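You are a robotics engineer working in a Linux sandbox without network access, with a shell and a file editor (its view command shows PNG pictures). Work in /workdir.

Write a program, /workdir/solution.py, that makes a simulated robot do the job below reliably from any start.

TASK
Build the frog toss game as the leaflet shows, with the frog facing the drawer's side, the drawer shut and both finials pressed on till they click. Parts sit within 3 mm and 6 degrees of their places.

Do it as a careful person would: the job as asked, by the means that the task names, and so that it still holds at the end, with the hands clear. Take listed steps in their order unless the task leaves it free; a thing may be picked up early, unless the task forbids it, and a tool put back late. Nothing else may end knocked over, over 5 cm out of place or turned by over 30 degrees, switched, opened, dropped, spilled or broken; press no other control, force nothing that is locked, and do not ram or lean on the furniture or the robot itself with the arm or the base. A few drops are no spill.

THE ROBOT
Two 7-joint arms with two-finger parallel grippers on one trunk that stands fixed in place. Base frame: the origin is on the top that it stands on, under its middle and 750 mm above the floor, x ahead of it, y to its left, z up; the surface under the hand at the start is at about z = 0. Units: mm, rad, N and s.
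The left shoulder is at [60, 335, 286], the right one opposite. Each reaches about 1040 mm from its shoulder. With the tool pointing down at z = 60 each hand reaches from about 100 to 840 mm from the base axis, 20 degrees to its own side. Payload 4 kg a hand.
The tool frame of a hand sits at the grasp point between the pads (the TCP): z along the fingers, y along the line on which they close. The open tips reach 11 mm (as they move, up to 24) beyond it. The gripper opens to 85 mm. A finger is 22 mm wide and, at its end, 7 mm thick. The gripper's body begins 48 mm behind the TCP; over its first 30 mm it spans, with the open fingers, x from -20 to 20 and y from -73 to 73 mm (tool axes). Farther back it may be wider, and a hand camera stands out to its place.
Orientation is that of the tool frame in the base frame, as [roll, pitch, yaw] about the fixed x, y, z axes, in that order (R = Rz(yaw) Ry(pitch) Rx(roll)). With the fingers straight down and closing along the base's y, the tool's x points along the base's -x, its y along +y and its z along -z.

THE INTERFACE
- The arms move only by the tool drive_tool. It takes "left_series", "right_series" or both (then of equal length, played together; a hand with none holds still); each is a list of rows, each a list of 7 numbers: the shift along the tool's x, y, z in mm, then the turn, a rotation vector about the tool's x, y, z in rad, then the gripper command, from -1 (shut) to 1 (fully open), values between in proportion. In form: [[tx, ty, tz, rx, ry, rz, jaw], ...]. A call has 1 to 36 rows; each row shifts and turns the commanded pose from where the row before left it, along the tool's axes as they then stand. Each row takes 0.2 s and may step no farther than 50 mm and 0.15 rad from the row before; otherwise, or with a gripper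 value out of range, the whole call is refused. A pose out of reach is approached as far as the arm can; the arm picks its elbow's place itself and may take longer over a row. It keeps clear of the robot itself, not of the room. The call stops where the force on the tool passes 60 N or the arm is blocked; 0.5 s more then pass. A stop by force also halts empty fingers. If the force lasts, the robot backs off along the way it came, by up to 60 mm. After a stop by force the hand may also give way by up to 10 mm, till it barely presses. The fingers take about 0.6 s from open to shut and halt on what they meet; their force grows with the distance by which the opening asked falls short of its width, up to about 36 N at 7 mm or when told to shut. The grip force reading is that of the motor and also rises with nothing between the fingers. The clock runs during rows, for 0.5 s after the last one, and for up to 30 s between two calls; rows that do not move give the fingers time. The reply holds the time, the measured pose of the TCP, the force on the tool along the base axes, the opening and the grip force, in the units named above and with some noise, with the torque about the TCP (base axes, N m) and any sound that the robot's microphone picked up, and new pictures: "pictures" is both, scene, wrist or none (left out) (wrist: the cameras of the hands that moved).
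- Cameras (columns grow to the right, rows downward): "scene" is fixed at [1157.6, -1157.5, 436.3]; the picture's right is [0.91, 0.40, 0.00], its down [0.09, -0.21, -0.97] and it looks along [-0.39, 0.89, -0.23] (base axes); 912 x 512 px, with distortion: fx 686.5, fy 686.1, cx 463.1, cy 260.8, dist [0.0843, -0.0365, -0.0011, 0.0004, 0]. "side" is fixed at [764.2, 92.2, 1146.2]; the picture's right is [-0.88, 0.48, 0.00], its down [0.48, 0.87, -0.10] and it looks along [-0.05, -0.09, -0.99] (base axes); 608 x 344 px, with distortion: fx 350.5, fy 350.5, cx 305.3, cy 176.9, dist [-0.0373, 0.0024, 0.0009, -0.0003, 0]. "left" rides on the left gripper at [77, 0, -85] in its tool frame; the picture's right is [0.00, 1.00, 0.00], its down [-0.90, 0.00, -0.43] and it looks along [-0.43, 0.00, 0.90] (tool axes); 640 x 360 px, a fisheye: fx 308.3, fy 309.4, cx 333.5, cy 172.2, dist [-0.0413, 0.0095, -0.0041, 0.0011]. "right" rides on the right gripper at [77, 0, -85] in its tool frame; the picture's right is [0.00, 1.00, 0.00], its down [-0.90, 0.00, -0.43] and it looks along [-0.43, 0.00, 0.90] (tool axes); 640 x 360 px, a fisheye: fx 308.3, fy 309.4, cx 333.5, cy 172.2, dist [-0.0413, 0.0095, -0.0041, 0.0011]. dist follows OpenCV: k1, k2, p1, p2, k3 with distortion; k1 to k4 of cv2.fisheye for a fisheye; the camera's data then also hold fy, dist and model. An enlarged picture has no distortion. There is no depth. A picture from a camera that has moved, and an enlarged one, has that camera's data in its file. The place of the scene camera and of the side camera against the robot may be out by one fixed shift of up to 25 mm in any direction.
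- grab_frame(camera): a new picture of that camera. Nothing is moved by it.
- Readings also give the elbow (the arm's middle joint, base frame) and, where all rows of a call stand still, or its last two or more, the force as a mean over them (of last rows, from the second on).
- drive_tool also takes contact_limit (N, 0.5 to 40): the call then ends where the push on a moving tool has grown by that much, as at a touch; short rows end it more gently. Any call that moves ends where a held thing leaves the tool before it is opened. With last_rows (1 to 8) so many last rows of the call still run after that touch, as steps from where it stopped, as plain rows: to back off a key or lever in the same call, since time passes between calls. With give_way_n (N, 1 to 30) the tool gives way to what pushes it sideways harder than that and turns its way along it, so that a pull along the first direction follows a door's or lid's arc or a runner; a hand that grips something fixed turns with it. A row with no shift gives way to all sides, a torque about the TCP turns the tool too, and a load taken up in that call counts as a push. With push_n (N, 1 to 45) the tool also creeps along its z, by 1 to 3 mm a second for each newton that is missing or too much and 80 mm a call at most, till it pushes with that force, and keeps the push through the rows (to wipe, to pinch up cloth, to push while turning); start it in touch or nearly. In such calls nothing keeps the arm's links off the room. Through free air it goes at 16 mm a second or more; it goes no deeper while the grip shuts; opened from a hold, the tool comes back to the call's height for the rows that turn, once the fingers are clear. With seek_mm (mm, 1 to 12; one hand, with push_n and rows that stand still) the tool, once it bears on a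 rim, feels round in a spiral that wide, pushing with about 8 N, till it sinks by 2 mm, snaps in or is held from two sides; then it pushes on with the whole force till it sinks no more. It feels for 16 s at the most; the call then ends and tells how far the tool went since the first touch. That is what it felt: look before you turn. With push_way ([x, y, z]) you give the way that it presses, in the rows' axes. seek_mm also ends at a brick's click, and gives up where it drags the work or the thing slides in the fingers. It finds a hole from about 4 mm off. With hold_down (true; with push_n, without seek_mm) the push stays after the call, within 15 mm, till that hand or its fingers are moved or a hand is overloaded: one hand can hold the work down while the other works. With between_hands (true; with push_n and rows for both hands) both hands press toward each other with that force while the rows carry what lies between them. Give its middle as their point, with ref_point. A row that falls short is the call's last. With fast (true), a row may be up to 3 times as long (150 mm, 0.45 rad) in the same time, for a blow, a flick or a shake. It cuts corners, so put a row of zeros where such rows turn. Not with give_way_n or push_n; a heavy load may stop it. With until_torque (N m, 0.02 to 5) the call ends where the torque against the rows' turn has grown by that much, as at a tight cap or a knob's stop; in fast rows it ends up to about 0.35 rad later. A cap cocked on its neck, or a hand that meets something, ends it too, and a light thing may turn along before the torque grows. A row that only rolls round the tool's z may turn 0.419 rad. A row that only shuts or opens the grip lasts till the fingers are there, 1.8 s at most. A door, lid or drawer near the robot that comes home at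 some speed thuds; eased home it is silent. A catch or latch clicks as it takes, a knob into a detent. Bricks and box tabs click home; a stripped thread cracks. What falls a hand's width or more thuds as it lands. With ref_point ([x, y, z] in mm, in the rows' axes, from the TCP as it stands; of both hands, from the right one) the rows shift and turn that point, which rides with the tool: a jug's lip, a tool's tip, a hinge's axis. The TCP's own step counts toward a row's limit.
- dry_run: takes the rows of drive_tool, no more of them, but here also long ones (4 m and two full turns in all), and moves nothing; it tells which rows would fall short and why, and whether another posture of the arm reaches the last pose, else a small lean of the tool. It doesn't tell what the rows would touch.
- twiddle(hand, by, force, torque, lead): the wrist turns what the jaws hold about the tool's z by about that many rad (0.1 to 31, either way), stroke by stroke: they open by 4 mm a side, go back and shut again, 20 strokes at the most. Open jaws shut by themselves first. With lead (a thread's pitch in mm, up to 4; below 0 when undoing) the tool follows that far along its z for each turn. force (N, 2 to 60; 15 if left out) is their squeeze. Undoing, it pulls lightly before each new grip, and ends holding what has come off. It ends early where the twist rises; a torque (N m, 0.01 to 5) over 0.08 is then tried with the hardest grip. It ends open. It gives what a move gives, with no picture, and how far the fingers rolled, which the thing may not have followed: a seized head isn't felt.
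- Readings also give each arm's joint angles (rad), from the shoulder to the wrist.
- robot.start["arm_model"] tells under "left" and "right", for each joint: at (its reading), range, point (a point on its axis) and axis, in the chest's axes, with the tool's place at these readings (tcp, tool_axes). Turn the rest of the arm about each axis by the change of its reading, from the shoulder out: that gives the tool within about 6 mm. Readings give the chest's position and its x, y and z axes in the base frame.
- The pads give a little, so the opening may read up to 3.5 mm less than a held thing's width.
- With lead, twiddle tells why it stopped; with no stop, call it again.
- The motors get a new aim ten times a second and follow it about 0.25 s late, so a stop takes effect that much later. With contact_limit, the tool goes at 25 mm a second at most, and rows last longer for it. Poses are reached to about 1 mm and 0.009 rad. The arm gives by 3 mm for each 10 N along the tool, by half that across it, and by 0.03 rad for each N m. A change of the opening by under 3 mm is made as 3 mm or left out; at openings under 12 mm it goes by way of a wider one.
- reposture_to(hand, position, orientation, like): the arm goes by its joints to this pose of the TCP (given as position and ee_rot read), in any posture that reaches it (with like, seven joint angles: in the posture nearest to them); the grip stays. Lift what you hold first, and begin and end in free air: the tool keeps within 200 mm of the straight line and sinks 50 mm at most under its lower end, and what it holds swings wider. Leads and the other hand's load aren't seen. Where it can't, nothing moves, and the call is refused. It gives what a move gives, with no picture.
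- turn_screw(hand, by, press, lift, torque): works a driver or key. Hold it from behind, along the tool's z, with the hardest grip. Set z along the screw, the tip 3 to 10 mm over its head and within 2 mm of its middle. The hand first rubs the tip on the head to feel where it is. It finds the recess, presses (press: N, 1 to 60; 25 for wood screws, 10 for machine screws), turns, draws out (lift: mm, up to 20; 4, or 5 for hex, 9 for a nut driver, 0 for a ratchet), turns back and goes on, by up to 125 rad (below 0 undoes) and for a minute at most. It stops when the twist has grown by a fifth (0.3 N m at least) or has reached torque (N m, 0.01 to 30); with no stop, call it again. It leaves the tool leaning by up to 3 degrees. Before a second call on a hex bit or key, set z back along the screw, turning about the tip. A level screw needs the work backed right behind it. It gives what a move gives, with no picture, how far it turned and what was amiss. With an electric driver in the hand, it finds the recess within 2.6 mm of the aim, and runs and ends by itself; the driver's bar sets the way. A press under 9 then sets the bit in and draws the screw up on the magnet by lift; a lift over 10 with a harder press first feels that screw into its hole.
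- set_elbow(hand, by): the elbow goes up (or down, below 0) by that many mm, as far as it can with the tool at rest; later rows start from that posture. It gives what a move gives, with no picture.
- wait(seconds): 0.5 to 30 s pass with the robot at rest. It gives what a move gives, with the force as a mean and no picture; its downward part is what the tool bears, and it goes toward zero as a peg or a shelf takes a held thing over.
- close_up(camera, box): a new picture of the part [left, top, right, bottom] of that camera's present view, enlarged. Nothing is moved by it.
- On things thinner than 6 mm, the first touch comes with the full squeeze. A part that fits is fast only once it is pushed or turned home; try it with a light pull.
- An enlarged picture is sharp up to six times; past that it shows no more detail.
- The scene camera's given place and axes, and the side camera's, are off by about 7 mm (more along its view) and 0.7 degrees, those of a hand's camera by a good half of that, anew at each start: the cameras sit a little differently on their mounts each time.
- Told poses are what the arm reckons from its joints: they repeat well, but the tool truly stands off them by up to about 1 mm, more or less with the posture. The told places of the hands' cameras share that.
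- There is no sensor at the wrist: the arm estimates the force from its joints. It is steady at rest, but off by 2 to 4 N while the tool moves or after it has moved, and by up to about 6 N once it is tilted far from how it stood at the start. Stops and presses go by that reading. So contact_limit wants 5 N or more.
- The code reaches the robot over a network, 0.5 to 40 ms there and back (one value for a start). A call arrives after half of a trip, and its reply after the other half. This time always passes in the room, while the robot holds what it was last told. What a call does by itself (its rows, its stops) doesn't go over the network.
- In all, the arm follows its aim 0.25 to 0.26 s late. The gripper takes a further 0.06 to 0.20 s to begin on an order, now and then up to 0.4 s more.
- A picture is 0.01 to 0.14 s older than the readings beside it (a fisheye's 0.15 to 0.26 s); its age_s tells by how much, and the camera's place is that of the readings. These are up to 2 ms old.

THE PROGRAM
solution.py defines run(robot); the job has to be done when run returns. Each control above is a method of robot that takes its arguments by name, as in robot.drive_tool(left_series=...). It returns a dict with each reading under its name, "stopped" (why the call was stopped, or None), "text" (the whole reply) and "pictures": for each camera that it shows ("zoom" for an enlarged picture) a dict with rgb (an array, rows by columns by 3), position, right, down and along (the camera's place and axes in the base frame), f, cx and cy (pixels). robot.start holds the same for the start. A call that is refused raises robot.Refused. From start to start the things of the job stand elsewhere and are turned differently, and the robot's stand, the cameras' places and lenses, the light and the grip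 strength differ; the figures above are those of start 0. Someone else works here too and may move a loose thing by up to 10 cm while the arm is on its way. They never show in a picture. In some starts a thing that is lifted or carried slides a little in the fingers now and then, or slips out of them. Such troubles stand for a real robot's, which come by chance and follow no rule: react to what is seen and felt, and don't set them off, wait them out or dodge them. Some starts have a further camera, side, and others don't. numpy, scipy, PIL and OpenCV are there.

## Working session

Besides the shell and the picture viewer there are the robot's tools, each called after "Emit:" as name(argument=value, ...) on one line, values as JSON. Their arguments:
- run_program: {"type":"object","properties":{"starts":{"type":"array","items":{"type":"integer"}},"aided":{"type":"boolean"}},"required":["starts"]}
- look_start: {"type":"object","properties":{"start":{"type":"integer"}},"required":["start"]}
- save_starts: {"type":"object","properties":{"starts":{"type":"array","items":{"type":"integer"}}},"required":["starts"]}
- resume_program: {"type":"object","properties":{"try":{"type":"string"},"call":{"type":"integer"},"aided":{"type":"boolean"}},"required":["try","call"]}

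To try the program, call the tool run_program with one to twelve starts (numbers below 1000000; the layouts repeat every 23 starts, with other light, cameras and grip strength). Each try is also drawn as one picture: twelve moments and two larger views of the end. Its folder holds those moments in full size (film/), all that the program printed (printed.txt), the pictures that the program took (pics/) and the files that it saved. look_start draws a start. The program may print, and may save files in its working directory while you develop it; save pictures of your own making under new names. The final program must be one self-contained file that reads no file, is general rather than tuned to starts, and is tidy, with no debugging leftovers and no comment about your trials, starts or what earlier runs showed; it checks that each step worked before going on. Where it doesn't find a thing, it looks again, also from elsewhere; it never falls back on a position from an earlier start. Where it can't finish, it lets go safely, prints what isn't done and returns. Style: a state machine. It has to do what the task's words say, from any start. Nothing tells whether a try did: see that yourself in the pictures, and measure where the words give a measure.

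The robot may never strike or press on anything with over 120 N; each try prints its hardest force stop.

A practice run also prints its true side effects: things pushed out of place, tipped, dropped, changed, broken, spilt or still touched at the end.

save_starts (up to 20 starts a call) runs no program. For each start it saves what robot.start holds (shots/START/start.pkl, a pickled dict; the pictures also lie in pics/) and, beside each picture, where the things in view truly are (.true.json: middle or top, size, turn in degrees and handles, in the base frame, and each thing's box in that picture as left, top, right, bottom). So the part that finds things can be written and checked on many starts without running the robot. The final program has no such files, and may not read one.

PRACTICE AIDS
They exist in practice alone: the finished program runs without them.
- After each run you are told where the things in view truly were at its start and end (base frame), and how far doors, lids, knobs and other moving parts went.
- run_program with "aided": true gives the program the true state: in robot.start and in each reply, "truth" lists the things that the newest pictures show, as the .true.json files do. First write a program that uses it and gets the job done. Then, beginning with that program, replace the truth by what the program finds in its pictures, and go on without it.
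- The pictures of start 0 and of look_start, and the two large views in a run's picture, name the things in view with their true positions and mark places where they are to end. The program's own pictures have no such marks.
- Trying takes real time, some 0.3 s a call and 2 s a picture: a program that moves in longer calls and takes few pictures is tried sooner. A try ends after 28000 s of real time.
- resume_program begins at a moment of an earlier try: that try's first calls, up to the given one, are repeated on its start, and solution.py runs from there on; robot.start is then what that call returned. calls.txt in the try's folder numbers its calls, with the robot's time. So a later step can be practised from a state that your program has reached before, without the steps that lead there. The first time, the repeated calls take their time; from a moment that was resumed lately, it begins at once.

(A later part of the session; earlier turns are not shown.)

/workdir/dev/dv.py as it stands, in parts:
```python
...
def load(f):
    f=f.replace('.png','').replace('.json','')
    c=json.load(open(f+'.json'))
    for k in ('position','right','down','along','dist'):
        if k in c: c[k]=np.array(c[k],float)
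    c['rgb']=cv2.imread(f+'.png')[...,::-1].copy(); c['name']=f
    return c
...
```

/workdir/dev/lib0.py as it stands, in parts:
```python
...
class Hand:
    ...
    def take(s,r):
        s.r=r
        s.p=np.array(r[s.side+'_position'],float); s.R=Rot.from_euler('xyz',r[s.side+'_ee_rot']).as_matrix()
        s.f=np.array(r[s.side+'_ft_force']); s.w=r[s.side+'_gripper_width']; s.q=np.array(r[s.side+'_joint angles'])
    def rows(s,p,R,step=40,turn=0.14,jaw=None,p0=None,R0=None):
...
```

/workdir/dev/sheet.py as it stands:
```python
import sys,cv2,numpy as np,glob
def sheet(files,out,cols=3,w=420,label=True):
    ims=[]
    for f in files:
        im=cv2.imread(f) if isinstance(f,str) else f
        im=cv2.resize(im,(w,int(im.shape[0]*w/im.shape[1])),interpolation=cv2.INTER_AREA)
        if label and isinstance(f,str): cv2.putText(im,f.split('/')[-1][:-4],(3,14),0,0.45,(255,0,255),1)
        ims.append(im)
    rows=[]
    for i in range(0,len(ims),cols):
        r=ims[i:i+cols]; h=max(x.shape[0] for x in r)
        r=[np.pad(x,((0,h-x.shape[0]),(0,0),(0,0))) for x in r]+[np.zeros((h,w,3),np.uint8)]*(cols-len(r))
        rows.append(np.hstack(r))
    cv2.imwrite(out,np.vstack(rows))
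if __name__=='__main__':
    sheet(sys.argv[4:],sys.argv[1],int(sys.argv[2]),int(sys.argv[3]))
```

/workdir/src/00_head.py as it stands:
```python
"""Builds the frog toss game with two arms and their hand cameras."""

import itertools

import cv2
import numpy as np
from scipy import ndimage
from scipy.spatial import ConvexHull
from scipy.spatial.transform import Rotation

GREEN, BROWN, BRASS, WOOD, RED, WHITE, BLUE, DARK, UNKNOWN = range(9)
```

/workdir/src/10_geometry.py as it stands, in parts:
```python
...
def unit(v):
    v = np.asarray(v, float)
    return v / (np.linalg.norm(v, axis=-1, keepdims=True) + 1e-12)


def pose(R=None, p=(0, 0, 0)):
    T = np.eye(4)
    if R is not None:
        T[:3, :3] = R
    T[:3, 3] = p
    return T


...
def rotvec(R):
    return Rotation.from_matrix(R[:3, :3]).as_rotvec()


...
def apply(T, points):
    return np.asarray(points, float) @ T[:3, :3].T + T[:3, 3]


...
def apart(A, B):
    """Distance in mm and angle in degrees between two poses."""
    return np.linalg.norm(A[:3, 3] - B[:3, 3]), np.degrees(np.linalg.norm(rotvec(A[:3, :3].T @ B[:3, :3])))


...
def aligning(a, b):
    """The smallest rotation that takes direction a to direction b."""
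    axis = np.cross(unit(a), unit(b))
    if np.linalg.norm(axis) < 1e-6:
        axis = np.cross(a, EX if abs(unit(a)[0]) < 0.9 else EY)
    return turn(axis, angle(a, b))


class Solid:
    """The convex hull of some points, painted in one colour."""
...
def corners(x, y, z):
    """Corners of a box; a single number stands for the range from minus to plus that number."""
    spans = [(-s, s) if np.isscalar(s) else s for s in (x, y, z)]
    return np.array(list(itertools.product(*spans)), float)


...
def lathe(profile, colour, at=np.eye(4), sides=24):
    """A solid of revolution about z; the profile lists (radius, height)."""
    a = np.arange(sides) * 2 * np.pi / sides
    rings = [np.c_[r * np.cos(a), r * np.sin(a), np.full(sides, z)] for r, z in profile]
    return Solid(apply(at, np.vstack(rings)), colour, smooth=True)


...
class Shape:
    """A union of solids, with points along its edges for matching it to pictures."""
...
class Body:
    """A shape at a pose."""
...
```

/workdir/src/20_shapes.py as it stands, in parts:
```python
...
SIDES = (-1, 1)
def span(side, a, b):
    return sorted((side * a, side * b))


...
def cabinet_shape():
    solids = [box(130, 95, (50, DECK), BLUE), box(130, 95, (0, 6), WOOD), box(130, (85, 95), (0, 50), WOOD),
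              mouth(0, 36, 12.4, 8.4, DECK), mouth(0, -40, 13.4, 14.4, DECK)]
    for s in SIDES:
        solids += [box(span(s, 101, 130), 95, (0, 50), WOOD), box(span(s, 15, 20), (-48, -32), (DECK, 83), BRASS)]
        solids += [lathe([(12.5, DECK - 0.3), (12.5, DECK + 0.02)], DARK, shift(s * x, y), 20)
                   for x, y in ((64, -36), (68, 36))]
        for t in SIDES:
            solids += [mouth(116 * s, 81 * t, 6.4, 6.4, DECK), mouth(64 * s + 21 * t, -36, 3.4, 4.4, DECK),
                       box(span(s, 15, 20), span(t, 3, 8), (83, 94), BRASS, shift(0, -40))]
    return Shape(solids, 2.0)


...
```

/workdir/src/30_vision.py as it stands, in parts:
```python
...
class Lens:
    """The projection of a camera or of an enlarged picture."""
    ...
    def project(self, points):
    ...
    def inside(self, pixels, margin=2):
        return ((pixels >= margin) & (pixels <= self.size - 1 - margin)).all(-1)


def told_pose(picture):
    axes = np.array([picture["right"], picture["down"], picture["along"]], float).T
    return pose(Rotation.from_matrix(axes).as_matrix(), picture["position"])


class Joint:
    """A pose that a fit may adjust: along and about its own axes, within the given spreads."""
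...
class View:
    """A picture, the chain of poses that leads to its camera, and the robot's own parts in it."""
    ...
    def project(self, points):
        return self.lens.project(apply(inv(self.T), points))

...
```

View /workdir/view/a.png

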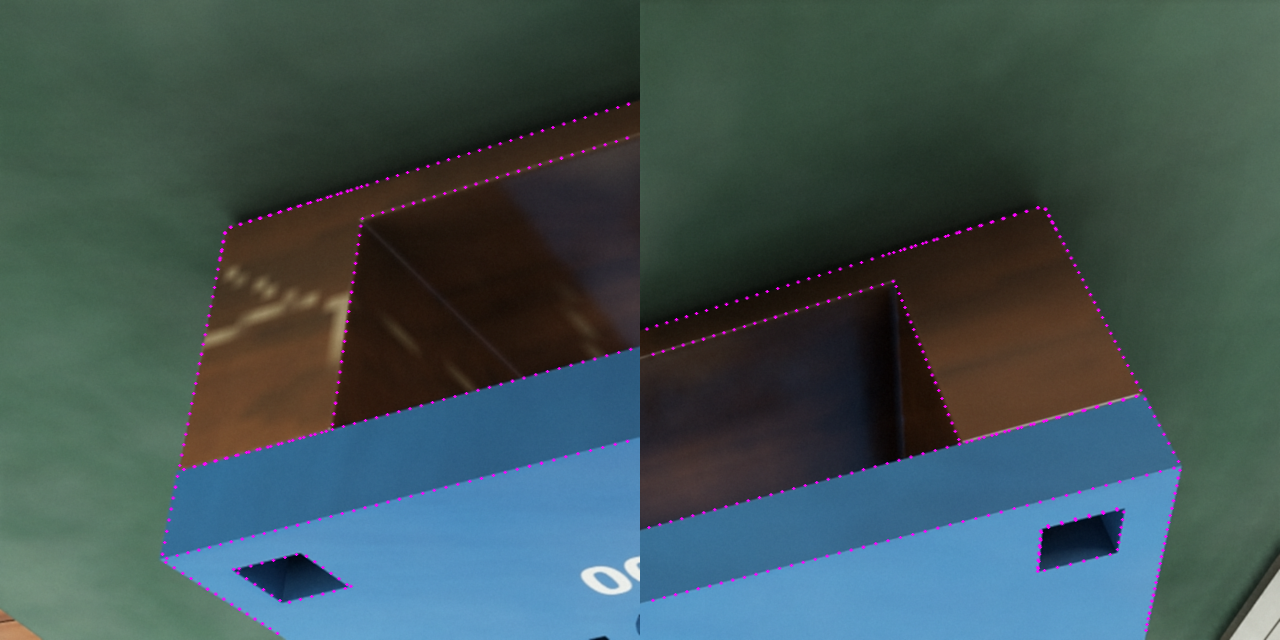

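Emit:
run_program(starts=[0,1,2,3,4,5])

```text
start 0: the program ran to its end; ended at 23 s after 10 calls; force stops 0; side effects: none; picture: runs/015_start0/film.png
truly, at the start (base frame, mm): frog game cabinet middle [558.0, 54.0, 48.0], turned 105.0 degrees; short post middle [510.0, 260.0, 40.0], turned 90.0 degrees; short post middle [515.0, 301.0, 38.0], turned 5.0 degrees; tall post middle [635.0, 260.0, 77.0], turned 90.0 degrees; tall post middle [700.0, 260.0, 77.0], turned 90.0 degrees; back board middle [610.0, 455.0, 61.0], turned 180.0 degrees; front rail middle [610.0, 413.0, 23.0], turned 180.0 degrees; side fence middle [645.0, 371.0, 58.0], turned 180.0 degrees; side fence middle [645.0, 329.0, 58.0], turned 180.0 degrees; brass bridge middle [728.0, -381.0, 27.0], turned -81.0 degrees; brass bridge middle [686.0, -226.0, 31.0], turned 155.0 degrees; brass frog middle [683.0, -173.0, 40.0], turned 88.0 degrees; paddle wheel middle [613.0, -221.0, 30.0], turned 88.0 degrees; token drawer middle [502.0, -247.0, 30.0], turned 88.0 degrees; finial middle [597.0, -396.0, 12.0], turned -4.0 degrees; finial middle [611.0, -301.0, 20.0], turned 88.0 degrees
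truly, at the end (base frame, mm): frog game cabinet middle [558.0, 54.0, 48.0], turned 105.0 degrees; short post middle [510.0, 260.0, 40.0], turned 90.0 degrees; short post middle [515.0, 301.0, 38.0], turned 5.0 degrees; tall post middle [635.0, 260.0, 77.0], turned 90.0 degrees; tall post middle [700.0, 260.0, 77.0], turned 90.0 degrees; back board middle [610.0, 455.0, 61.0], turned 180.0 degrees; front rail middle [610.0, 413.0, 23.0], turned 180.0 degrees; side fence middle [645.0, 371.0, 58.0], turned 180.0 degrees; side fence middle [645.0, 329.0, 58.0], turned 180.0 degrees; brass bridge middle [728.0, -381.0, 27.0], turned -81.0 degrees; brass bridge middle [686.0, -226.0, 31.0], turned 155.0 degrees; brass frog middle [683.0, -173.0, 40.0], turned 88.0 degrees; paddle wheel middle [613.0, -221.0, 30.0], turned 88.0 degrees; token drawer middle [502.0, -247.0, 30.0], turned 88.0 degrees; finial middle [597.0, -396.0, 12.0], turned -4.0 degrees; finial middle [611.0, -301.0, 20.0], turned 88.0 degrees
begin 3026.159602880478
right go [ 431.  -311.5  295.8] -> [ 430.4 -311.8  295.7] rot err 0.06 q [-0.54  0.24 -0.72  1.69  0.16  1.28  2.92] None
4.56696629524231 3.6
right go [ 430.4 -161.8  295.7] -> [ 429.5 -162.6  295.6] rot err 0.06 q [-0.14  0.34 -0.77  1.59  0.24  1.31  2.47] None
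6.9955949783325195 5.4
right go [ 429.5 -312.6  295.6] -> [ 429.7 -311.6  294.9] rot err 0.11 q [-0.54  0.24 -0.72  1.69  0.16  1.27  2.92] None
14.672061681747437 9.9
right go [ 429.7 -161.6  294.9] -> [ 429.4 -162.5  295.4] rot err 0.11 q [-0.14  0.34 -0.78  1.59  0.25  1.31  2.47] None
16.68264865875244 11.8
31.546956777572632 22.3
32.65228796005249 None 0.241
33.37423801422119 None 0.214
34.13237524032593 None 0.231
34.8593213558197 None 0.227
35.71698069572449 None dict_keys(['stopped', 'text', 'taken', 'pictures'])
end 3061.8766252994537

start 1: the program ran to its end; ended at 20 s after 10 calls; force stops 0; side effects: none; picture: runs/015_start1/film.png
truly, at the start (base frame, mm): frog game cabinet middle [457.0, -11.0, 48.0], turned 148.0 degrees; short post middle [427.0, 305.0, 38.0], turned 135.0 degrees; short post middle [560.0, 119.0, 11.0], turned 52.0 degrees; tall post middle [584.0, 208.0, 77.0], turned 85.0 degrees; tall post middle [649.0, 202.0, 77.0], turned 85.0 degrees; back board middle [577.0, 404.0, 61.0], turned 175.0 degrees; front rail middle [573.0, 363.0, 23.0], turned 175.0 degrees; side fence middle [604.0, 318.0, 58.0], turned 175.0 degrees; side fence middle [601.0, 276.0, 58.0], turned 175.0 degrees; brass bridge middle [587.0, -375.0, 31.0], turned -30.0 degrees; brass bridge middle [688.0, -274.0, 23.0], turned 98.0 degrees; brass frog middle [633.0, -225.0, 40.0], turned 90.0 degrees; paddle wheel middle [564.0, -275.0, 30.0], turned 90.0 degrees; token drawer middle [454.0, -305.0, 30.0], turned 90.0 degrees; finial middle [677.0, -446.0, 12.0], turned -18.0 degrees; finial middle [665.0, -335.0, 20.0], turned 41.0 degrees
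truly, at the end (base frame, mm): frog game cabinet middle [457.0, -11.0, 48.0], turned 148.0 degrees; short post middle [427.0, 305.0, 38.0], turned 135.0 degrees; short post middle [560.0, 119.0, 11.0], turned 52.0 degrees; tall post middle [584.0, 208.0, 77.0], turned 85.0 degrees; tall post middle [649.0, 202.0, 77.0], turned 85.0 degrees; back board middle [577.0, 404.0, 61.0], turned 175.0 degrees; front rail middle [573.0, 363.0, 23.0], turned 175.0 degrees; side fence middle [604.0, 318.0, 58.0], turned 175.0 degrees; side fence middle [601.0, 276.0, 58.0], turned 175.0 degrees; brass bridge middle [587.0, -375.0, 31.0], turned -30.0 degrees; brass bridge middle [688.0, -274.0, 23.0], turned 98.0 degrees; brass frog middle [633.0, -225.0, 40.0], turned 90.0 degrees; paddle wheel middle [564.0, -275.0, 30.0], turned 90.0 degrees; token drawer middle [454.0, -305.0, 30.0], turned 90.0 degrees; finial middle [677.0, -446.0, 12.0], turned -18.0 degrees; finial middle [665.0, -335.0, 20.0], turned 41.0 degrees
begin 2998.501863002777
right go [ 377.9 -412.6  376.2] -> [ 377.8 -412.4  376. ] rot err 0.13 q [ 1.78 -0.69  1.15  1.63  0.64  1.78  2.56] None
5.4115190505981445 3.6
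right go [ 377.8 -262.4  376. ] -> [ 377.5 -262.4  376.2] rot err 0.22 q [ 2.1  -0.5   1.28  1.64  0.48  1.65  2.33] None
6.959407567977905 4.8
right go [ 377.5 -412.4  376.2] -> [ 377.5 -412.6  376.3] rot err 0.22 q [ 1.78 -0.69  1.15  1.63  0.63  1.78  2.56] None
10.553191423416138 8.3
right go [ 377.5 -262.6  376.3] -> [ 377.2 -262.3  376.1] rot err 0.22 q [ 2.09 -0.49  1.28  1.64  0.47  1.65  2.33] None
12.816940546035767 9.6
26.783052682876587 20.1
28.113112926483154 None 0.159
29.021541595458984 None 0.156
29.741497039794922 None 0.186
30.68854856491089 None 0.182
31.793536901474 None dict_keys(['stopped', 'text', 'taken', 'pictures'])
end 3030.2954754829407

start 2: the program ran to its end; ended at 22 s after 10 calls; force stops 0; side effects: none; picture: runs/015_start2/film.png
truly, at the start (base frame, mm): frog game cabinet middle [461.0, 22.0, 48.0], turned 10.0 degrees; short post middle [441.0, 352.0, 38.0], turned 83.0 degrees; short post middle [480.0, 284.0, 38.0], turned -78.0 degrees; tall post middle [575.0, 225.0, 77.0], turned 90.0 degrees; tall post middle [640.0, 224.0, 77.0], turned 90.0 degrees; back board middle [552.0, 420.0, 61.0], turned 180.0 degrees; front rail middle [552.0, 378.0, 23.0], turned 180.0 degrees; side fence middle [586.0, 336.0, 58.0], turned 180.0 degrees; side fence middle [586.0, 294.0, 58.0], turned 180.0 degrees; brass bridge middle [644.0, -415.0, 27.0], turned 133.0 degrees; brass bridge middle [635.0, -332.0, 31.0], turned -67.0 degrees; brass frog middle [631.0, -196.0, 37.0], turned 17.0 degrees; paddle wheel middle [529.0, -271.0, 30.0], turned 88.0 degrees; token drawer middle [418.0, -297.0, 30.0], turned 88.0 degrees; finial middle [586.0, -432.0, 20.0], turned -162.0 degrees; finial middle [634.0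, -281.0, 20.0], turned 85.0 degrees
truly, at the end (base frame, mm): frog game cabinet middle [461.0, 22.0, 48.0], turned 10.0 degrees; short post middle [441.0, 352.0, 38.0], turned 83.0 degrees; short post middle [480.0, 284.0, 38.0], turned -78.0 degrees; tall post middle [575.0, 225.0, 77.0], turned 90.0 degrees; tall post middle [640.0, 224.0, 77.0], turned 90.0 degrees; back board middle [552.0, 420.0, 61.0], turned 180.0 degrees; front rail middle [552.0, 378.0, 23.0], turned 180.0 degrees; side fence middle [586.0, 336.0, 58.0], turned 180.0 degrees; side fence middle [586.0, 294.0, 58.0], turned 180.0 degrees; brass bridge middle [644.0, -415.0, 27.0], turned 133.0 degrees; brass bridge middle [635.0, -332.0, 31.0], turned -67.0 degrees; brass frog middle [631.0, -196.0, 37.0], turned 17.0 degrees; paddle wheel middle [529.0, -271.0, 30.0], turned 88.0 degrees; token drawer middle [418.0, -297.0, 30.0], turned 88.0 degrees; finial middle [586.0, -432.0, 20.0], turned -162.0 degrees; finial middle [634.0, -281.0, 20.0], turned 85.0 degrees
begin 2997.02152466774
right go [ 424.9 -326.1  365.8] -> [ 424.4 -326.4  365.3] rot err 0.19 q [-0.62  0.19 -0.76  1.52  0.12  1.49  3.  ] None
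3.7531814575195312 3.8
right go [ 424.4 -176.4  365.3] -> [ 424.8 -176.9  365. ] rot err 0.22 q [-0.22  0.29 -0.84  1.43  0.21  1.52  2.53] None
5.8765318393707275 5.6
right go [ 424.8 -326.9  365. ] -> [ 424.7 -326.2  365.2] rot err 0.11 q [-0.61  0.19 -0.75  1.52  0.12  1.49  3.  ] None
10.958439350128174 9.9
right go [ 424.7 -176.2  365.2] -> [ 425.  -176.9  364.6] rot err 0.11 q [-0.21  0.29 -0.83  1.43  0.21  1.52  2.53] None
12.816123485565186 11.7
24.77003502845764 22.2
25.9701886177063 None 0.217
26.801265478134155 None 0.237
27.562259435653687 None 0.214
28.467783212661743 None 0.234
29.354421854019165 None dict_keys(['stopped', 'text', 'taken', 'pictures'])
end 3026.376028776169

start 3: the program ran to its end; ended at 22 s after 10 calls; force stops 0; side effects: none; picture: runs/015_start3/film.png
truly, at the start (base frame, mm): frog game cabinet middle [597.0, 57.0, 48.0], turned -14.0 degrees; short post middle [470.0, 282.0, 38.0], turned -175.0 degrees; short post middle [581.0, 476.0, 30.0], turned -52.0 degrees; tall post middle [601.0, 247.0, 77.0], turned 87.0 degrees; tall post middle [666.0, 244.0, 77.0], turned 87.0 degrees; back board middle [586.0, 444.0, 61.0], turned 177.0 degrees; front rail middle [584.0, 402.0, 23.0], turned 177.0 degrees; side fence middle [617.0, 358.0, 58.0], turned 177.0 degrees; side fence middle [614.0, 316.0, 58.0], turned 177.0 degrees; brass bridge middle [693.0, -393.0, 27.0], turned 66.0 degrees; brass bridge middle [672.0, -254.0, 34.0], turned 90.0 degrees; brass frog middle [749.0, -180.0, 30.0], turned -27.0 degrees; paddle wheel middle [607.0, -219.0, 30.0], turned 90.0 degrees; token drawer middle [497.0, -248.0, 30.0], turned 90.0 degrees; finial middle [598.0, -397.0, 12.0], turned 107.0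 degrees; finial middle [715.0, -244.0, 20.0], turned -104.0 degrees
truly, at the end (base frame, mm): frog game cabinet middle [597.0, 57.0, 48.0], turned -14.0 degrees; short post middle [470.0, 282.0, 38.0], turned -175.0 degrees; short post middle [581.0, 476.0, 30.0], turned -52.0 degrees; tall post middle [601.0, 247.0, 77.0], turned 87.0 degrees; tall post middle [666.0, 244.0, 77.0], turned 87.0 degrees; back board middle [586.0, 444.0, 61.0], turned 177.0 degrees; front rail middle [584.0, 402.0, 23.0], turned 177.0 degrees; side fence middle [617.0, 358.0, 58.0], turned 177.0 degrees; side fence middle [614.0, 316.0, 58.0], turned 177.0 degrees; brass bridge middle [693.0, -393.0, 27.0], turned 66.0 degrees; brass bridge middle [672.0, -254.0, 34.0], turned 90.0 degrees; brass frog middle [749.0, -180.0, 30.0], turned -27.0 degrees; paddle wheel middle [607.0, -219.0, 30.0], turned 90.0 degrees; token drawer middle [497.0, -248.0, 30.0], turned 90.0 degrees; finial middle [598.0, -397.0, 12.0], turned 107.0 degrees; finial middle [715.0, -244.0, 20.0], turned -104.0 degrees
begin 2998.3892498016357
right go [ 479.9 -404.2  297.8] -> [ 479.8 -404.5  297.7] rot err 0.06 q [-0.94  0.6  -1.29  1.51  0.58  1.47  2.77] None
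4.382203102111816 3.6
right go [ 479.8 -254.5  297.7] -> [ 479.6 -254.3  297.3] rot err 0.06 q [-0.56  0.56 -1.23  1.51  0.53  1.44  2.46] None
6.209171772003174 5.4
right go [ 479.6 -404.3  297.3] -> [ 479.4 -403.5  297.1] rot err 0.0 q [-0.93  0.6  -1.29  1.51  0.58  1.46  2.77] None
11.820484399795532 9.7
right go [ 479.4 -253.5  297.1] -> [ 479.2 -255.2  297.2] rot err 0.0 q [-0.57  0.56 -1.23  1.51  0.53  1.44  2.46] None
13.841044902801514 11.6
29.498360633850098 22.1
30.88434410095215 None 0.221
31.941754579544067 None 0.198
32.95743775367737 None 0.194
33.85915946960449 None 0.204
34.789862632751465 None dict_keys(['stopped', 'text', 'taken', 'pictures'])
end 3033.17916059494

start 4: the program ran to its end; ended at 21 s after 10 calls; force stops 0; side effects: none; picture: runs/015_start4/film.png
truly, at the start (base frame, mm): frog game cabinet middle [553.0, 59.0, 48.0], turned 177.0 degrees; short post middle [356.0, 345.0, 38.0], turned -76.0 degrees; short post middle [480.0, 466.0, 30.0], turned 90.0 degrees; tall post middle [540.0, 238.0, 77.0], turned 88.0 degrees; tall post middle [605.0, 236.0, 77.0], turned 88.0 degrees; back board middle [521.0, 433.0, 61.0], turned 178.0 degrees; front rail middle [519.0, 391.0, 23.0], turned 178.0 degrees; side fence middle [553.0, 348.0, 58.0], turned 178.0 degrees; side fence middle [552.0, 306.0, 58.0], turned 178.0 degrees; brass bridge middle [665.0, -397.0, 27.0], turned -63.0 degrees; brass bridge middle [685.0, -281.0, 27.0], turned -117.0 degrees; brass frog middle [559.0, -139.0, 37.0], turned -59.0 degrees; paddle wheel middle [564.0, -225.0, 30.0], turned 90.0 degrees; token drawer middle [411.0, -204.0, 30.0], turned 86.0 degrees; finial middle [577.0, -398.0, 12.0], turned -157.0 degrees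; finial middle [565.0, -305.0, 20.0], turned 90.0 degrees
truly, at the end (base frame, mm): frog game cabinet middle [553.0, 59.0, 48.0], turned 177.0 degrees; short post middle [356.0, 345.0, 38.0], turned -76.0 degrees; short post middle [480.0, 466.0, 30.0], turned 90.0 degrees; tall post middle [540.0, 238.0, 77.0], turned 88.0 degrees; tall post middle [605.0, 236.0, 77.0], turned 88.0 degrees; back board middle [521.0, 433.0, 61.0], turned 178.0 degrees; front rail middle [519.0, 391.0, 23.0], turned 178.0 degrees; side fence middle [553.0, 348.0, 58.0], turned 178.0 degrees; side fence middle [552.0, 306.0, 58.0], turned 178.0 degrees; brass bridge middle [665.0, -397.0, 27.0], turned -63.0 degrees; brass bridge middle [685.0, -281.0, 27.0], turned -117.0 degrees; brass frog middle [559.0, -139.0, 37.0], turned -59.0 degrees; paddle wheel middle [564.0, -225.0, 30.0], turned 90.0 degrees; token drawer middle [411.0, -204.0, 30.0], turned 86.0 degrees; finial middle [577.0, -398.0, 12.0], turned -157.0 degrees; finial middle [565.0, -305.0, 20.0], turned 90.0 degrees
begin 2997.864599466324
right go [ 424.5 -326.2  331.2] -> [ 424.1 -325.8  331.1] rot err 0.13 q [-0.69  0.22 -0.86  1.61  0.17  1.39  2.95] None
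5.334512233734131 3.6
right go [ 424.1 -175.8  331.1] -> [ 424.7 -177.   330.8] rot err 0.13 q [-0.26  0.32 -0.9   1.52  0.26  1.42  2.49] None
8.09760332107544 5.4
right go [ 424.7 -327.   330.8] -> [ 424.9 -326.9  331.1] rot err 0.13 q [-0.69  0.22 -0.85  1.61  0.17  1.38  2.96] None
13.821655988693237 9.0
right go [ 424.9 -176.9  331.1] -> [ 424.  -175.9  330.1] rot err 0.38 q [-0.25  0.32 -0.9   1.52  0.26  1.42  2.48] None
15.602566957473755 10.1
28.808007955551147 20.6
30.214781284332275 None 0.201
31.3111629486084 None 0.218
32.432504177093506 None 0.192
33.40856432914734 None 0.198
34.367448568344116 None dict_keys(['stopped', 'text', 'taken', 'pictures'])
end 3032.2321062088013

start 5: the program ran to its end; ended at 22 s after 10 calls; force stops 0; side effects: none; picture: runs/015_start5/film.png
truly, at the start (base frame, mm): frog game cabinet middle [562.0, -90.0, 48.0], turned -13.0 degrees; short post middle [489.0, 78.0, 38.0], turned -103.0 degrees; short post middle [656.0, 67.0, 30.0], turned 176.0 degrees; tall post middle [633.0, 112.0, 77.0], turned 95.0 degrees; tall post middle [697.0, 117.0, 77.0], turned 95.0 degrees; back board middle [591.0, 304.0, 61.0], turned -175.0 degrees; front rail middle [595.0, 262.0, 23.0], turned -175.0 degrees; side fence middle [633.0, 223.0, 58.0], turned -175.0 degrees; side fence middle [637.0, 181.0, 58.0], turned -175.0 degrees; brass bridge middle [660.0, -463.0, 31.0], turned -11.0 degrees; brass bridge middle [666.0, -405.0, 34.0], turned 88.0 degrees; brass frog middle [741.0, -357.0, 30.0], turned -113.0 degrees; paddle wheel middle [602.0, -368.0, 30.0], turned 88.0 degrees; token drawer middle [491.0, -394.0, 30.0], turned 88.0 degrees; finial middle [642.0, -546.0, 12.0], turned 179.0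 degrees; finial middle [599.0, -448.0, 20.0], turned 88.0 degrees
truly, at the end (base frame, mm): frog game cabinet middle [562.0, -90.0, 48.0], turned -13.0 degrees; short post middle [489.0, 78.0, 38.0], turned -103.0 degrees; short post middle [656.0, 67.0, 30.0], turned 176.0 degrees; tall post middle [633.0, 112.0, 77.0], turned 95.0 degrees; tall post middle [697.0, 117.0, 77.0], turned 95.0 degrees; back board middle [591.0, 304.0, 61.0], turned -175.0 degrees; front rail middle [595.0, 262.0, 23.0], turned -175.0 degrees; side fence middle [633.0, 223.0, 58.0], turned -175.0 degrees; side fence middle [637.0, 181.0, 58.0], turned -175.0 degrees; brass bridge middle [660.0, -463.0, 31.0], turned -11.0 degrees; brass bridge middle [666.0, -405.0, 34.0], turned 88.0 degrees; brass frog middle [741.0, -357.0, 30.0], turned -113.0 degrees; paddle wheel middle [602.0, -368.0, 30.0], turned 88.0 degrees; token drawer middle [491.0, -394.0, 30.0], turned 88.0 degrees; finial middle [642.0, -546.0, 12.0], turned 179.0 degrees; finial middle [599.0, -448.0, 20.0], turned 88.0 degrees
begin 3022.3750500679016
right go [ 370.7 -423.   339.2] -> [ 370.2 -423.5  338.8] rot err 0.16 q [ 1.74 -0.74  1.16  1.75  0.67  1.71  2.54] None
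4.3329572677612305 3.5
right go [ 370.2 -273.5  338.8] -> [ 370.5 -273.9  338.5] rot err 0.16 q [ 2.05 -0.54  1.26  1.77  0.51  1.55  2.3 ] None
6.936951398849487 5.4
right go [ 370.5 -423.9  338.5] -> [ 370.5 -423.2  337.9] rot err 0.17 q [ 1.74 -0.74  1.16  1.75  0.67  1.7   2.54] None
14.211618185043335 9.7
right go [ 370.5 -273.2  337.9] -> [ 369.9 -274.2  337.8] rot err 0.17 q [ 2.04 -0.54  1.26  1.77  0.51  1.55  2.3 ] None
16.186256885528564 11.5
28.170574188232422 22.0
29.307379961013794 None 0.212
29.971078872680664 None 0.209
30.65357804298401 None 0.196
31.299426317214966 None 0.216
32.12094736099243 None dict_keys(['stopped', 'text', 'taken', 'pictures'])
end 3054.4960474967957
```

```bash
cd /workdir; grep -h -E "begin|end" runs/01[5-9]*/printed.txt runs/020*/printed.txt; cat runs/015*/printed.txt | grep -v go
```

```text
begin 3026.159602880478
end 3061.8766252994537
begin 2998.501863002777
end 3030.2954754829407
begin 2997.02152466774
end 3026.376028776169
begin 2998.3892498016357
end 3033.17916059494
begin 2997.864599466324
end 3032.2321062088013
begin 3022.3750500679016
end 3054.4960474967957
begin 3026.159602880478
4.56696629524231 3.6
6.9955949783325195 5.4
14.672061681747437 9.9
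16.68264865875244 11.8
31.546956777572632 22.3
32.65228796005249 None 0.241
33.37423801422119 None 0.214
34.13237524032593 None 0.231
34.8593213558197 None 0.227
35.71698069572449 None dict_keys(['stopped', 'text', 'taken', 'pictures'])
end 3061.8766252994537
begin 2998.501863002777
5.4115190505981445 3.6
6.959407567977905 4.8
10.553191423416138 8.3
12.816940546035767 9.6
26.783052682876587 20.1
28.113112926483154 None 0.159
29.021541595458984 None 0.156
29.741497039794922 None 0.186
30.68854856491089 None 0.182
31.793536901474 None dict_keys(['stopped', 'text', 'taken', 'pictures'])
end 3030.2954754829407
begin 2997.02152466774
3.7531814575195312 3.8
5.8765318393707275 5.6
10.958439350128174 9.9
12.816123485565186 11.7
24.77003502845764 22.2
25.9701886177063 None 0.217
26.801265478134155 None 0.237
27.562259435653687 None 0.214
28.467783212661743 None 0.234
29.354421854019165 None dict_keys(['stopped', 'text', 'taken', 'pictures'])
end 3026.376028776169
begin 2998.3892498016357
4.382203102111816 3.6
6.209171772003174 5.4
11.820484399795532 9.7
13.841044902801514 11.6
29.498360633850098 22.1
30.88434410095215 None 0.221
31.941754579544067 None 0.198
32.95743775367737 None 0.194
33.85915946960449 None 0.204
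34.789862632751465 None dict_keys(['stopped', 'text', 'taken', 'pictures'])
end 3033.17916059494
begin 2997.864599466324
5.334512233734131 3.6
8.09760332107544 5.4
13.821655988693237 9.0
15.602566957473755 10.1
28.808007955551147 20.6
30.214781284332275 None 0.201
31.3111629486084 None 0.218
32.432504177093506 None 0.192
33.40856432914734 None 0.198
34.367448568344116 None dict_keys(['stopped', 'text', 'taken', 'pictures'])
end 3032.2321062088013
begin 3022.3750500679016
4.3329572677612305 3.5
6.936951398849487 5.4
14.211618185043335 9.7
16.186256885528564 11.5
28.170574188232422 22.0
29.307379961013794 None 0.212
29.971078872680664 None 0.209
30.65357804298401 None 0.196
31.299426317214966 None 0.216
32.12094736099243 None dict_keys(['stopped', 'text', 'taken', 'pictures'])
end 3054.4960474967957grep: runs/020*/printed.txt: No such file or directory
```

```bash
cd /workdir
sed -i 's/box(130, 95, (0, 6), WOOD)/box(130, 95, (0, 7.6), WOOD)/' src/20_shapes.py
cat > src/40_robot.py <<'EOF'


# --------------------------------------------------------------------------------------
# The robot
# --------------------------------------------------------------------------------------

UPPER_ARM, FOREARM, HAND = 420.8, 314.4, 309.5
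DOWN = pose(np.diag([-1.0, 1.0, -1.0]))
OPEN = 85.0
ROW_MM, ROW_DEGREES = 48.0, 8.3


def finger_tip(width):
    """How far the finger tips reach beyond the tool's centre at this opening."""
    return np.sqrt(57.5 ** 2 - (width / 2 - 5.5) ** 2) - 33


class Gripper:
    """The hand's shape at one opening, with fine and coarse sets of spheres that cover it."""

    def __init__(self, width):
        inner, tip, knuckle = width / 2, finger_tip(width), -66 - 23 * width / OPEN

        def link(side, half_x, *joints):
            return Solid(np.vstack([corners(half_x, span(side, y - r, y + r), (z - r, z + r))
                                    for y, z, r in joints]), DARK)

        pads, links = [], []
        for s in SIDES:
            pads += [box(11, span(s, inner, inner + 7), (tip - 37.5, tip), DARK),
                     box(7.5, span(s, inner + 7, inner + 13.5), (tip - 42, tip - 6.5), DARK)]
            follower, coupler = (inner + 7.5, tip - 43.5, 5), (inner + 25.5, tip - 50, 5.5)
            links += [link(s, 14, follower, coupler), link(s, 14, coupler, (61, knuckle, 6)),
                      link(s, 14, (61, knuckle, 6), (30, -88, 6)), link(s, 19.5, follower, (13.2, -81, 5))]
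        body = [Solid(np.vstack([corners(16, 20, (-52, -48)), corners(20, 43, (-101, -84))]), DARK),
                box((-56, -30), 13, (-122, -84), DARK), lathe([(38, -145), (38, -101)], DARK, sides=10),
                box((-46, 70), 46, (-162, -144), DARK), lathe([(48, -HAND - 45), (48, -162)], WHITE, sides=10)]
        camera = [box((64, 100), 14, (-116, -82), DARK), box((30, 80), 14, (-144, -105), DARK)]
        self.shape, self.seen_from_own_camera = Shape(pads + links + body + camera, 1e3), Shape(pads + links, 1e3)
        self.fine = np.vstack([cover(pads, 4, 0), cover(links, 7, 2), cover(body[:4] + camera, 14, 5), wrist_spheres()])
        self.coarse = np.vstack([cover(pads + links, 24, 0), cover(body[:4] + camera, 30, 3), wrist_spheres()])


def cover(solids, spacing, radius):
    """Spheres (x, y, z, radius) along the edges of some solids."""
    points = [np.linspace(s.points[a], s.points[b], int(np.linalg.norm(s.points[a] - s.points[b]) / spacing) + 2)
              for s in solids for a, b in s.edges[:, :2]]
    points = np.vstack(points)
    points = points[np.unique(np.rint(points / (0.6 * spacing)), axis=0, return_index=True)[1]]
    return np.c_[points, np.full(len(points), float(radius))]


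def wrist_spheres():
    return np.array([(0, 0, z, 56.0) for z in (-195, -235, -275, -HAND)])


@functools.lru_cache(maxsize=None)
def gripper(width):
    return Gripper(width)


def posture(side, T, swivel=15.0):
    """For tool poses (..., 4, 4): joint angles with the elbow up, the elbow's place, and the
    margin in rad that the joints have left."""
    R, shoulder = T[..., :3, :3], np.array([60, 330 * side, 286])
    line = T[..., :3, 3] - HAND * R[..., 2] - shoulder
    reach, ahead = np.linalg.norm(line, axis=-1), unit(line)
    up = unit(EZ - ahead * ahead[..., 2:])
    bulge = np.cos(np.radians(swivel)) * up + side * np.sin(np.radians(swivel)) * np.cross(up, ahead)
    foot = np.minimum((UPPER_ARM ** 2 - FOREARM ** 2 + reach ** 2) / (2 * reach), UPPER_ARM)[..., None]
    upper = foot * ahead + np.sqrt(UPPER_ARM ** 2 - foot ** 2) * bulge
    fore, hinge = unit(line - upper), np.cross(bulge, ahead)
    wrist = np.stack([np.cross(hinge, fore), hinge, fore], -2) @ (R * [-1, -1, 1])
    level = unit(np.cross(EZ, upper))
    q = np.stack([-side * np.arctan2(upper[..., 1], upper[..., 0]), np.arccos(upper[..., 2] / UPPER_ARM),
                  side * np.arctan2((np.cross(level, hinge) * unit(upper)).sum(-1), (level * hinge).sum(-1)),
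                  np.arccos(np.clip((unit(upper) * fore).sum(-1), -1, 1)),
                  side * np.arctan2(wrist[..., 1, 2], wrist[..., 0, 2]), np.arccos(np.clip(wrist[..., 2, 2], -1, 1)),
                  side * np.arctan2(wrist[..., 2, 1], -wrist[..., 2, 0])], -1)
    margin = np.min([(722 - reach) / 100, 2.45 - q[..., 3], 2.4 - np.abs(q[..., 4]), q[..., 5] - 0.2,
                     1.98 - q[..., 5], 2.9 - np.abs(q[..., 6]), (upper[..., 2] - 20) / 100], axis=0)
    return q, shoulder + upper, margin


def sweep(A, B, shares, whole_turns=0):
    """Tool poses on the straight way from A to B; the tool may roll the long way round."""
    lean = aligning(A[:3, 2], B[:3, 2])
    left = (lean @ A)[:3, :3].T @ B[:3, :3]
    roll = np.arctan2(left[1, 0], left[0, 0]) + 2 * np.pi * whole_turns
    shares = np.asarray(shares, float)[:, None]
    poses = np.tile(np.eye(4), (len(shares), 1, 1))
    poses[:, :3, :3] = (Rotation.from_rotvec(shares * rotvec(lean)).as_matrix() @ A[:3, :3]
                        @ Rotation.from_rotvec(shares * roll * EZ).as_matrix())
    poses[:, :3, 3] = A[:3, 3] + shares * (B[:3, 3] - A[:3, 3])
    return poses


class Leg:
    """A straight stretch of the tool's way."""

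    def __init__(self, A, B, whole_turns=0):
        self.A, self.B, self.whole_turns = A, B, whole_turns
        self.mm = np.linalg.norm(B[:3, 3] - A[:3, 3])
        steps = self.at(np.linspace(0, 1, 9))
        self.degrees = 8 * max(apart(steps[k], steps[k + 1])[1] for k in (0, 4, 7))
        self.rows = max(self.mm / ROW_MM, self.degrees / ROW_DEGREES)

    def at(self, shares):
        return sweep(self.A, self.B, shares, self.whole_turns)

    def samples(self, mm, degrees):
        return self.at(np.linspace(0, 1, int(max(self.mm / mm, self.degrees / degrees)) + 2))

    def steps(self, speed=1.0):
        """The poses at the ends of its rows, slow at both ends."""
        for count in itertools.count(1):
            k = np.arange(count)
            pace = np.minimum(1, np.minimum(k + 0.8, count - k - 0.4) / 1.7)
            if pace.sum() * speed >= self.rows:
                return list(self.at(np.cumsum(pace) / pace.sum()))


class Arm:
    """One arm: what it was told, what it reads, its camera, and what it holds."""

    def __init__(self, robot, name, side):
        self.robot, self.name, self.side = robot, name, side
        self.read(robot.start)
        self.aim, self.opening = self.T, OPEN
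        picture = robot.start["pictures"][name]
        self.lens, self.camera = Lens(picture), inv(self.T) @ told_pose(picture)
        self.mount = Joint(np.eye(4), 4.0, 0.5)
        self.load, self.grip = None, None

    def read(self, reply):
        reading = lambda key: np.array(reply[f"{self.name}_{key}"], float)
        self.T = pose(Rotation.from_euler("xyz", reading("ee_rot")).as_matrix(), reading("position"))
        self.joints, self.elbow = reading("joint angles"), reading("elbow")
        self.force, self.width = reading("ft_force"), float(reading("gripper_width"))

    @property
    def gripper(self):
        return gripper(int(round(np.clip(self.width, 0, OPEN))))

    @property
    def eye(self):
        """The camera's pose in the tool's frame."""
        return self.camera @ self.mount.T

    def rows(self, poses):
        jaw, rows = float(np.clip(2 * self.opening / OPEN - 1, -1, 1)), []
        for A, B in zip([self.aim] + poses, poses):
            step = inv(A) @ B
            rows.append([*map(float, step[:3, 3]), *map(float, rotvec(step)), jaw])
        return rows

    def arrived(self, reply, poses):
        """Takes in the reply to rows that were to lead through these poses."""
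        self.read(reply)
        mm, degrees = apart(poses[-1], self.T)
        lost = reply["stopped"] or mm > 12 or degrees > 4
        self.aim = self.T if lost else poses[-1]
        if self.load:
            self.load.T = self.T @ self.grip
        return not lost

    def follow(self, poses, **options):
        """Leads the tool through the poses; tells whether it got to the end."""
        self.heard = ""
        for k in range(0, len(poses), 36):
            some = poses[k:k + 36]
            reply = self.robot.drive_tool(**{f"{self.name}_series": self.rows(some)}, **options)
            self.heard += reply["text"]
            self.stopped = reply["stopped"]
            if not self.arrived(reply, some):
                return False
        return True

    def straight(self, goal, speed=1.0, rest=0, **options):
        return self.follow(Leg(self.aim, goal).steps(speed) + [goal] * rest, **options)

    def set_opening(self, width):
        self.opening = width
        return self.follow([self.aim])

    def view(self, picture, wobble=None, others=()):
        """A view from this hand's camera; the wobble stands for what the arm doesn't know of its pose."""
        tool = told_pose(picture) @ inv(self.camera)
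        wobble = wobble or Joint(np.eye(4), 0.5, 0.06)
        view = View(picture, [tool, wobble, self.camera, self.mount],
                    [Body(self.gripper.seen_from_own_camera, tool)] + [Body(a.gripper.shape, a.T) for a in others])
        view.arm, view.tool, view.wobble = self, tool, wobble
        return view

    def zoom(self, point, size):
        """An enlarged picture of about this many mm round a point, or None if that is out of view."""
        local = apply(inv(self.T @ self.eye), point)
        middle = self.lens.project(local)
        half = np.clip(self.lens.f[0] * np.arctan(size / 2 / np.linalg.norm(local)), 53, self.lens.size[1] / 2 - 1)
        if not self.lens.inside(middle, -half / 2):
            return None
        middle = np.clip(middle, half, self.lens.size - half)
        frame = [int(round(v)) for v in (*(middle - half), *(middle + half))]
        return self.robot.close_up(camera=self.name, box=frame)["pictures"]["zoom"]
EOF
sed -i 's/^import itertools/import functools\nimport itertools/' src/00_head.py
cat > dev/k1.py <<'EOF'
from dv import *
for s in (0,1,3,7):
    st=pickle.load(open(f'/workdir/shots/{s}/start.pkl','rb'))
    class R: start=st
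    for n,sd in (('left',1),('right',-1)):
        a=Arm(R,n,sd); q,e,m=posture(sd,a.T)
        print(s,n,q,a.joints,e,a.elbow,round(float(m),2))
    print(a.camera.round(4))
t=time.time(); g=gripper(30); print(time.time()-t,len(g.fine),len(g.coarse))
EOF
cd dev; python3 k1.py
```

```text
0 left [-0.27  0.26 -0.84  1.58  0.19  1.39  2.55] [ 0.04  0.22 -0.42  1.57  0.09  1.38  2.67] [164.28 358.57 692.67] [149.1 332.1 696.9] 0.35
0 right [-0.11  0.31 -0.73  1.6   0.21  1.31  2.49] [-0.13  0.35 -0.77  1.58  0.25  1.32  2.47] [ 188.35 -344.38  686.49] [ 196. -356.  683.] 0.41
[[  0.    -0.9   -0.43  77.1 ]
 [  1.     0.    -0.     0.07]
 [  0.    -0.43   0.9  -83.9 ]
 [  0.     0.     0.     1.  ]]
1 left [-0.38  0.19 -1.17  1.55  0.17  1.52  2.34] [ 0.26  0.11 -0.38  1.54  0.04  1.5   2.51] [132.96 358.73 699.43] [102.9 324.9 703.9] 0.46
1 right [-1.1   0.16 -1.52  1.61  0.17  1.52  2.72] [ 2.09 -0.49  1.29  1.64  0.47  1.64  2.34] [  90.96 -391.36  701.15] [ 163.9 -492.   660. ] 0.18
[[ -0.    -0.9   -0.43  77.03]
 [  1.    -0.     0.    -0.27]
 [ -0.    -0.43   0.9  -84.15]
 [  0.     0.     0.     1.  ]]
3 left [-0.16  0.21 -0.99  1.5   0.18  1.52  2.31] [ 0.32  0.15 -0.37  1.49  0.06  1.5   2.46] [147.79 343.84 697.31] [121.1 316.  701.9] 0.46
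3 right [-0.29  0.35 -0.65  1.54  0.21  1.33  2.75] [-0.57  0.57 -1.24  1.51  0.55  1.45  2.45] [ 197.31 -370.37  681.71] [ 243.  -458.1  643. ] 0.15
[[ -0.    -0.9   -0.43  77.1 ]
 [  1.    -0.    -0.     0.53]
 [  0.    -0.43   0.9  -83.8 ]
 [  0.     0.     0.     1.  ]]
7 left [-0.1   0.23 -0.95  1.54  0.18  1.47  2.29] [ 0.33  0.17 -0.37  1.53  0.06  1.45  2.44] [154.24 339.64 696.  ] [128.  313.  701.1] 0.51
7 right [-0.17  0.27 -0.79  1.45  0.19  1.5   2.53] [-0.17  0.3  -0.8   1.44  0.21  1.5   2.52] [ 169.49 -349.27  691.85] [ 175.  -358.1  690. ] 0.37
[[  0.    -0.9   -0.43  77.03]
 [  1.     0.    -0.    -0.36]
 [  0.    -0.43   0.9  -83.85]
 [  0.     0.     0.     1.  ]]
0.016340970993041992 1000 258
```

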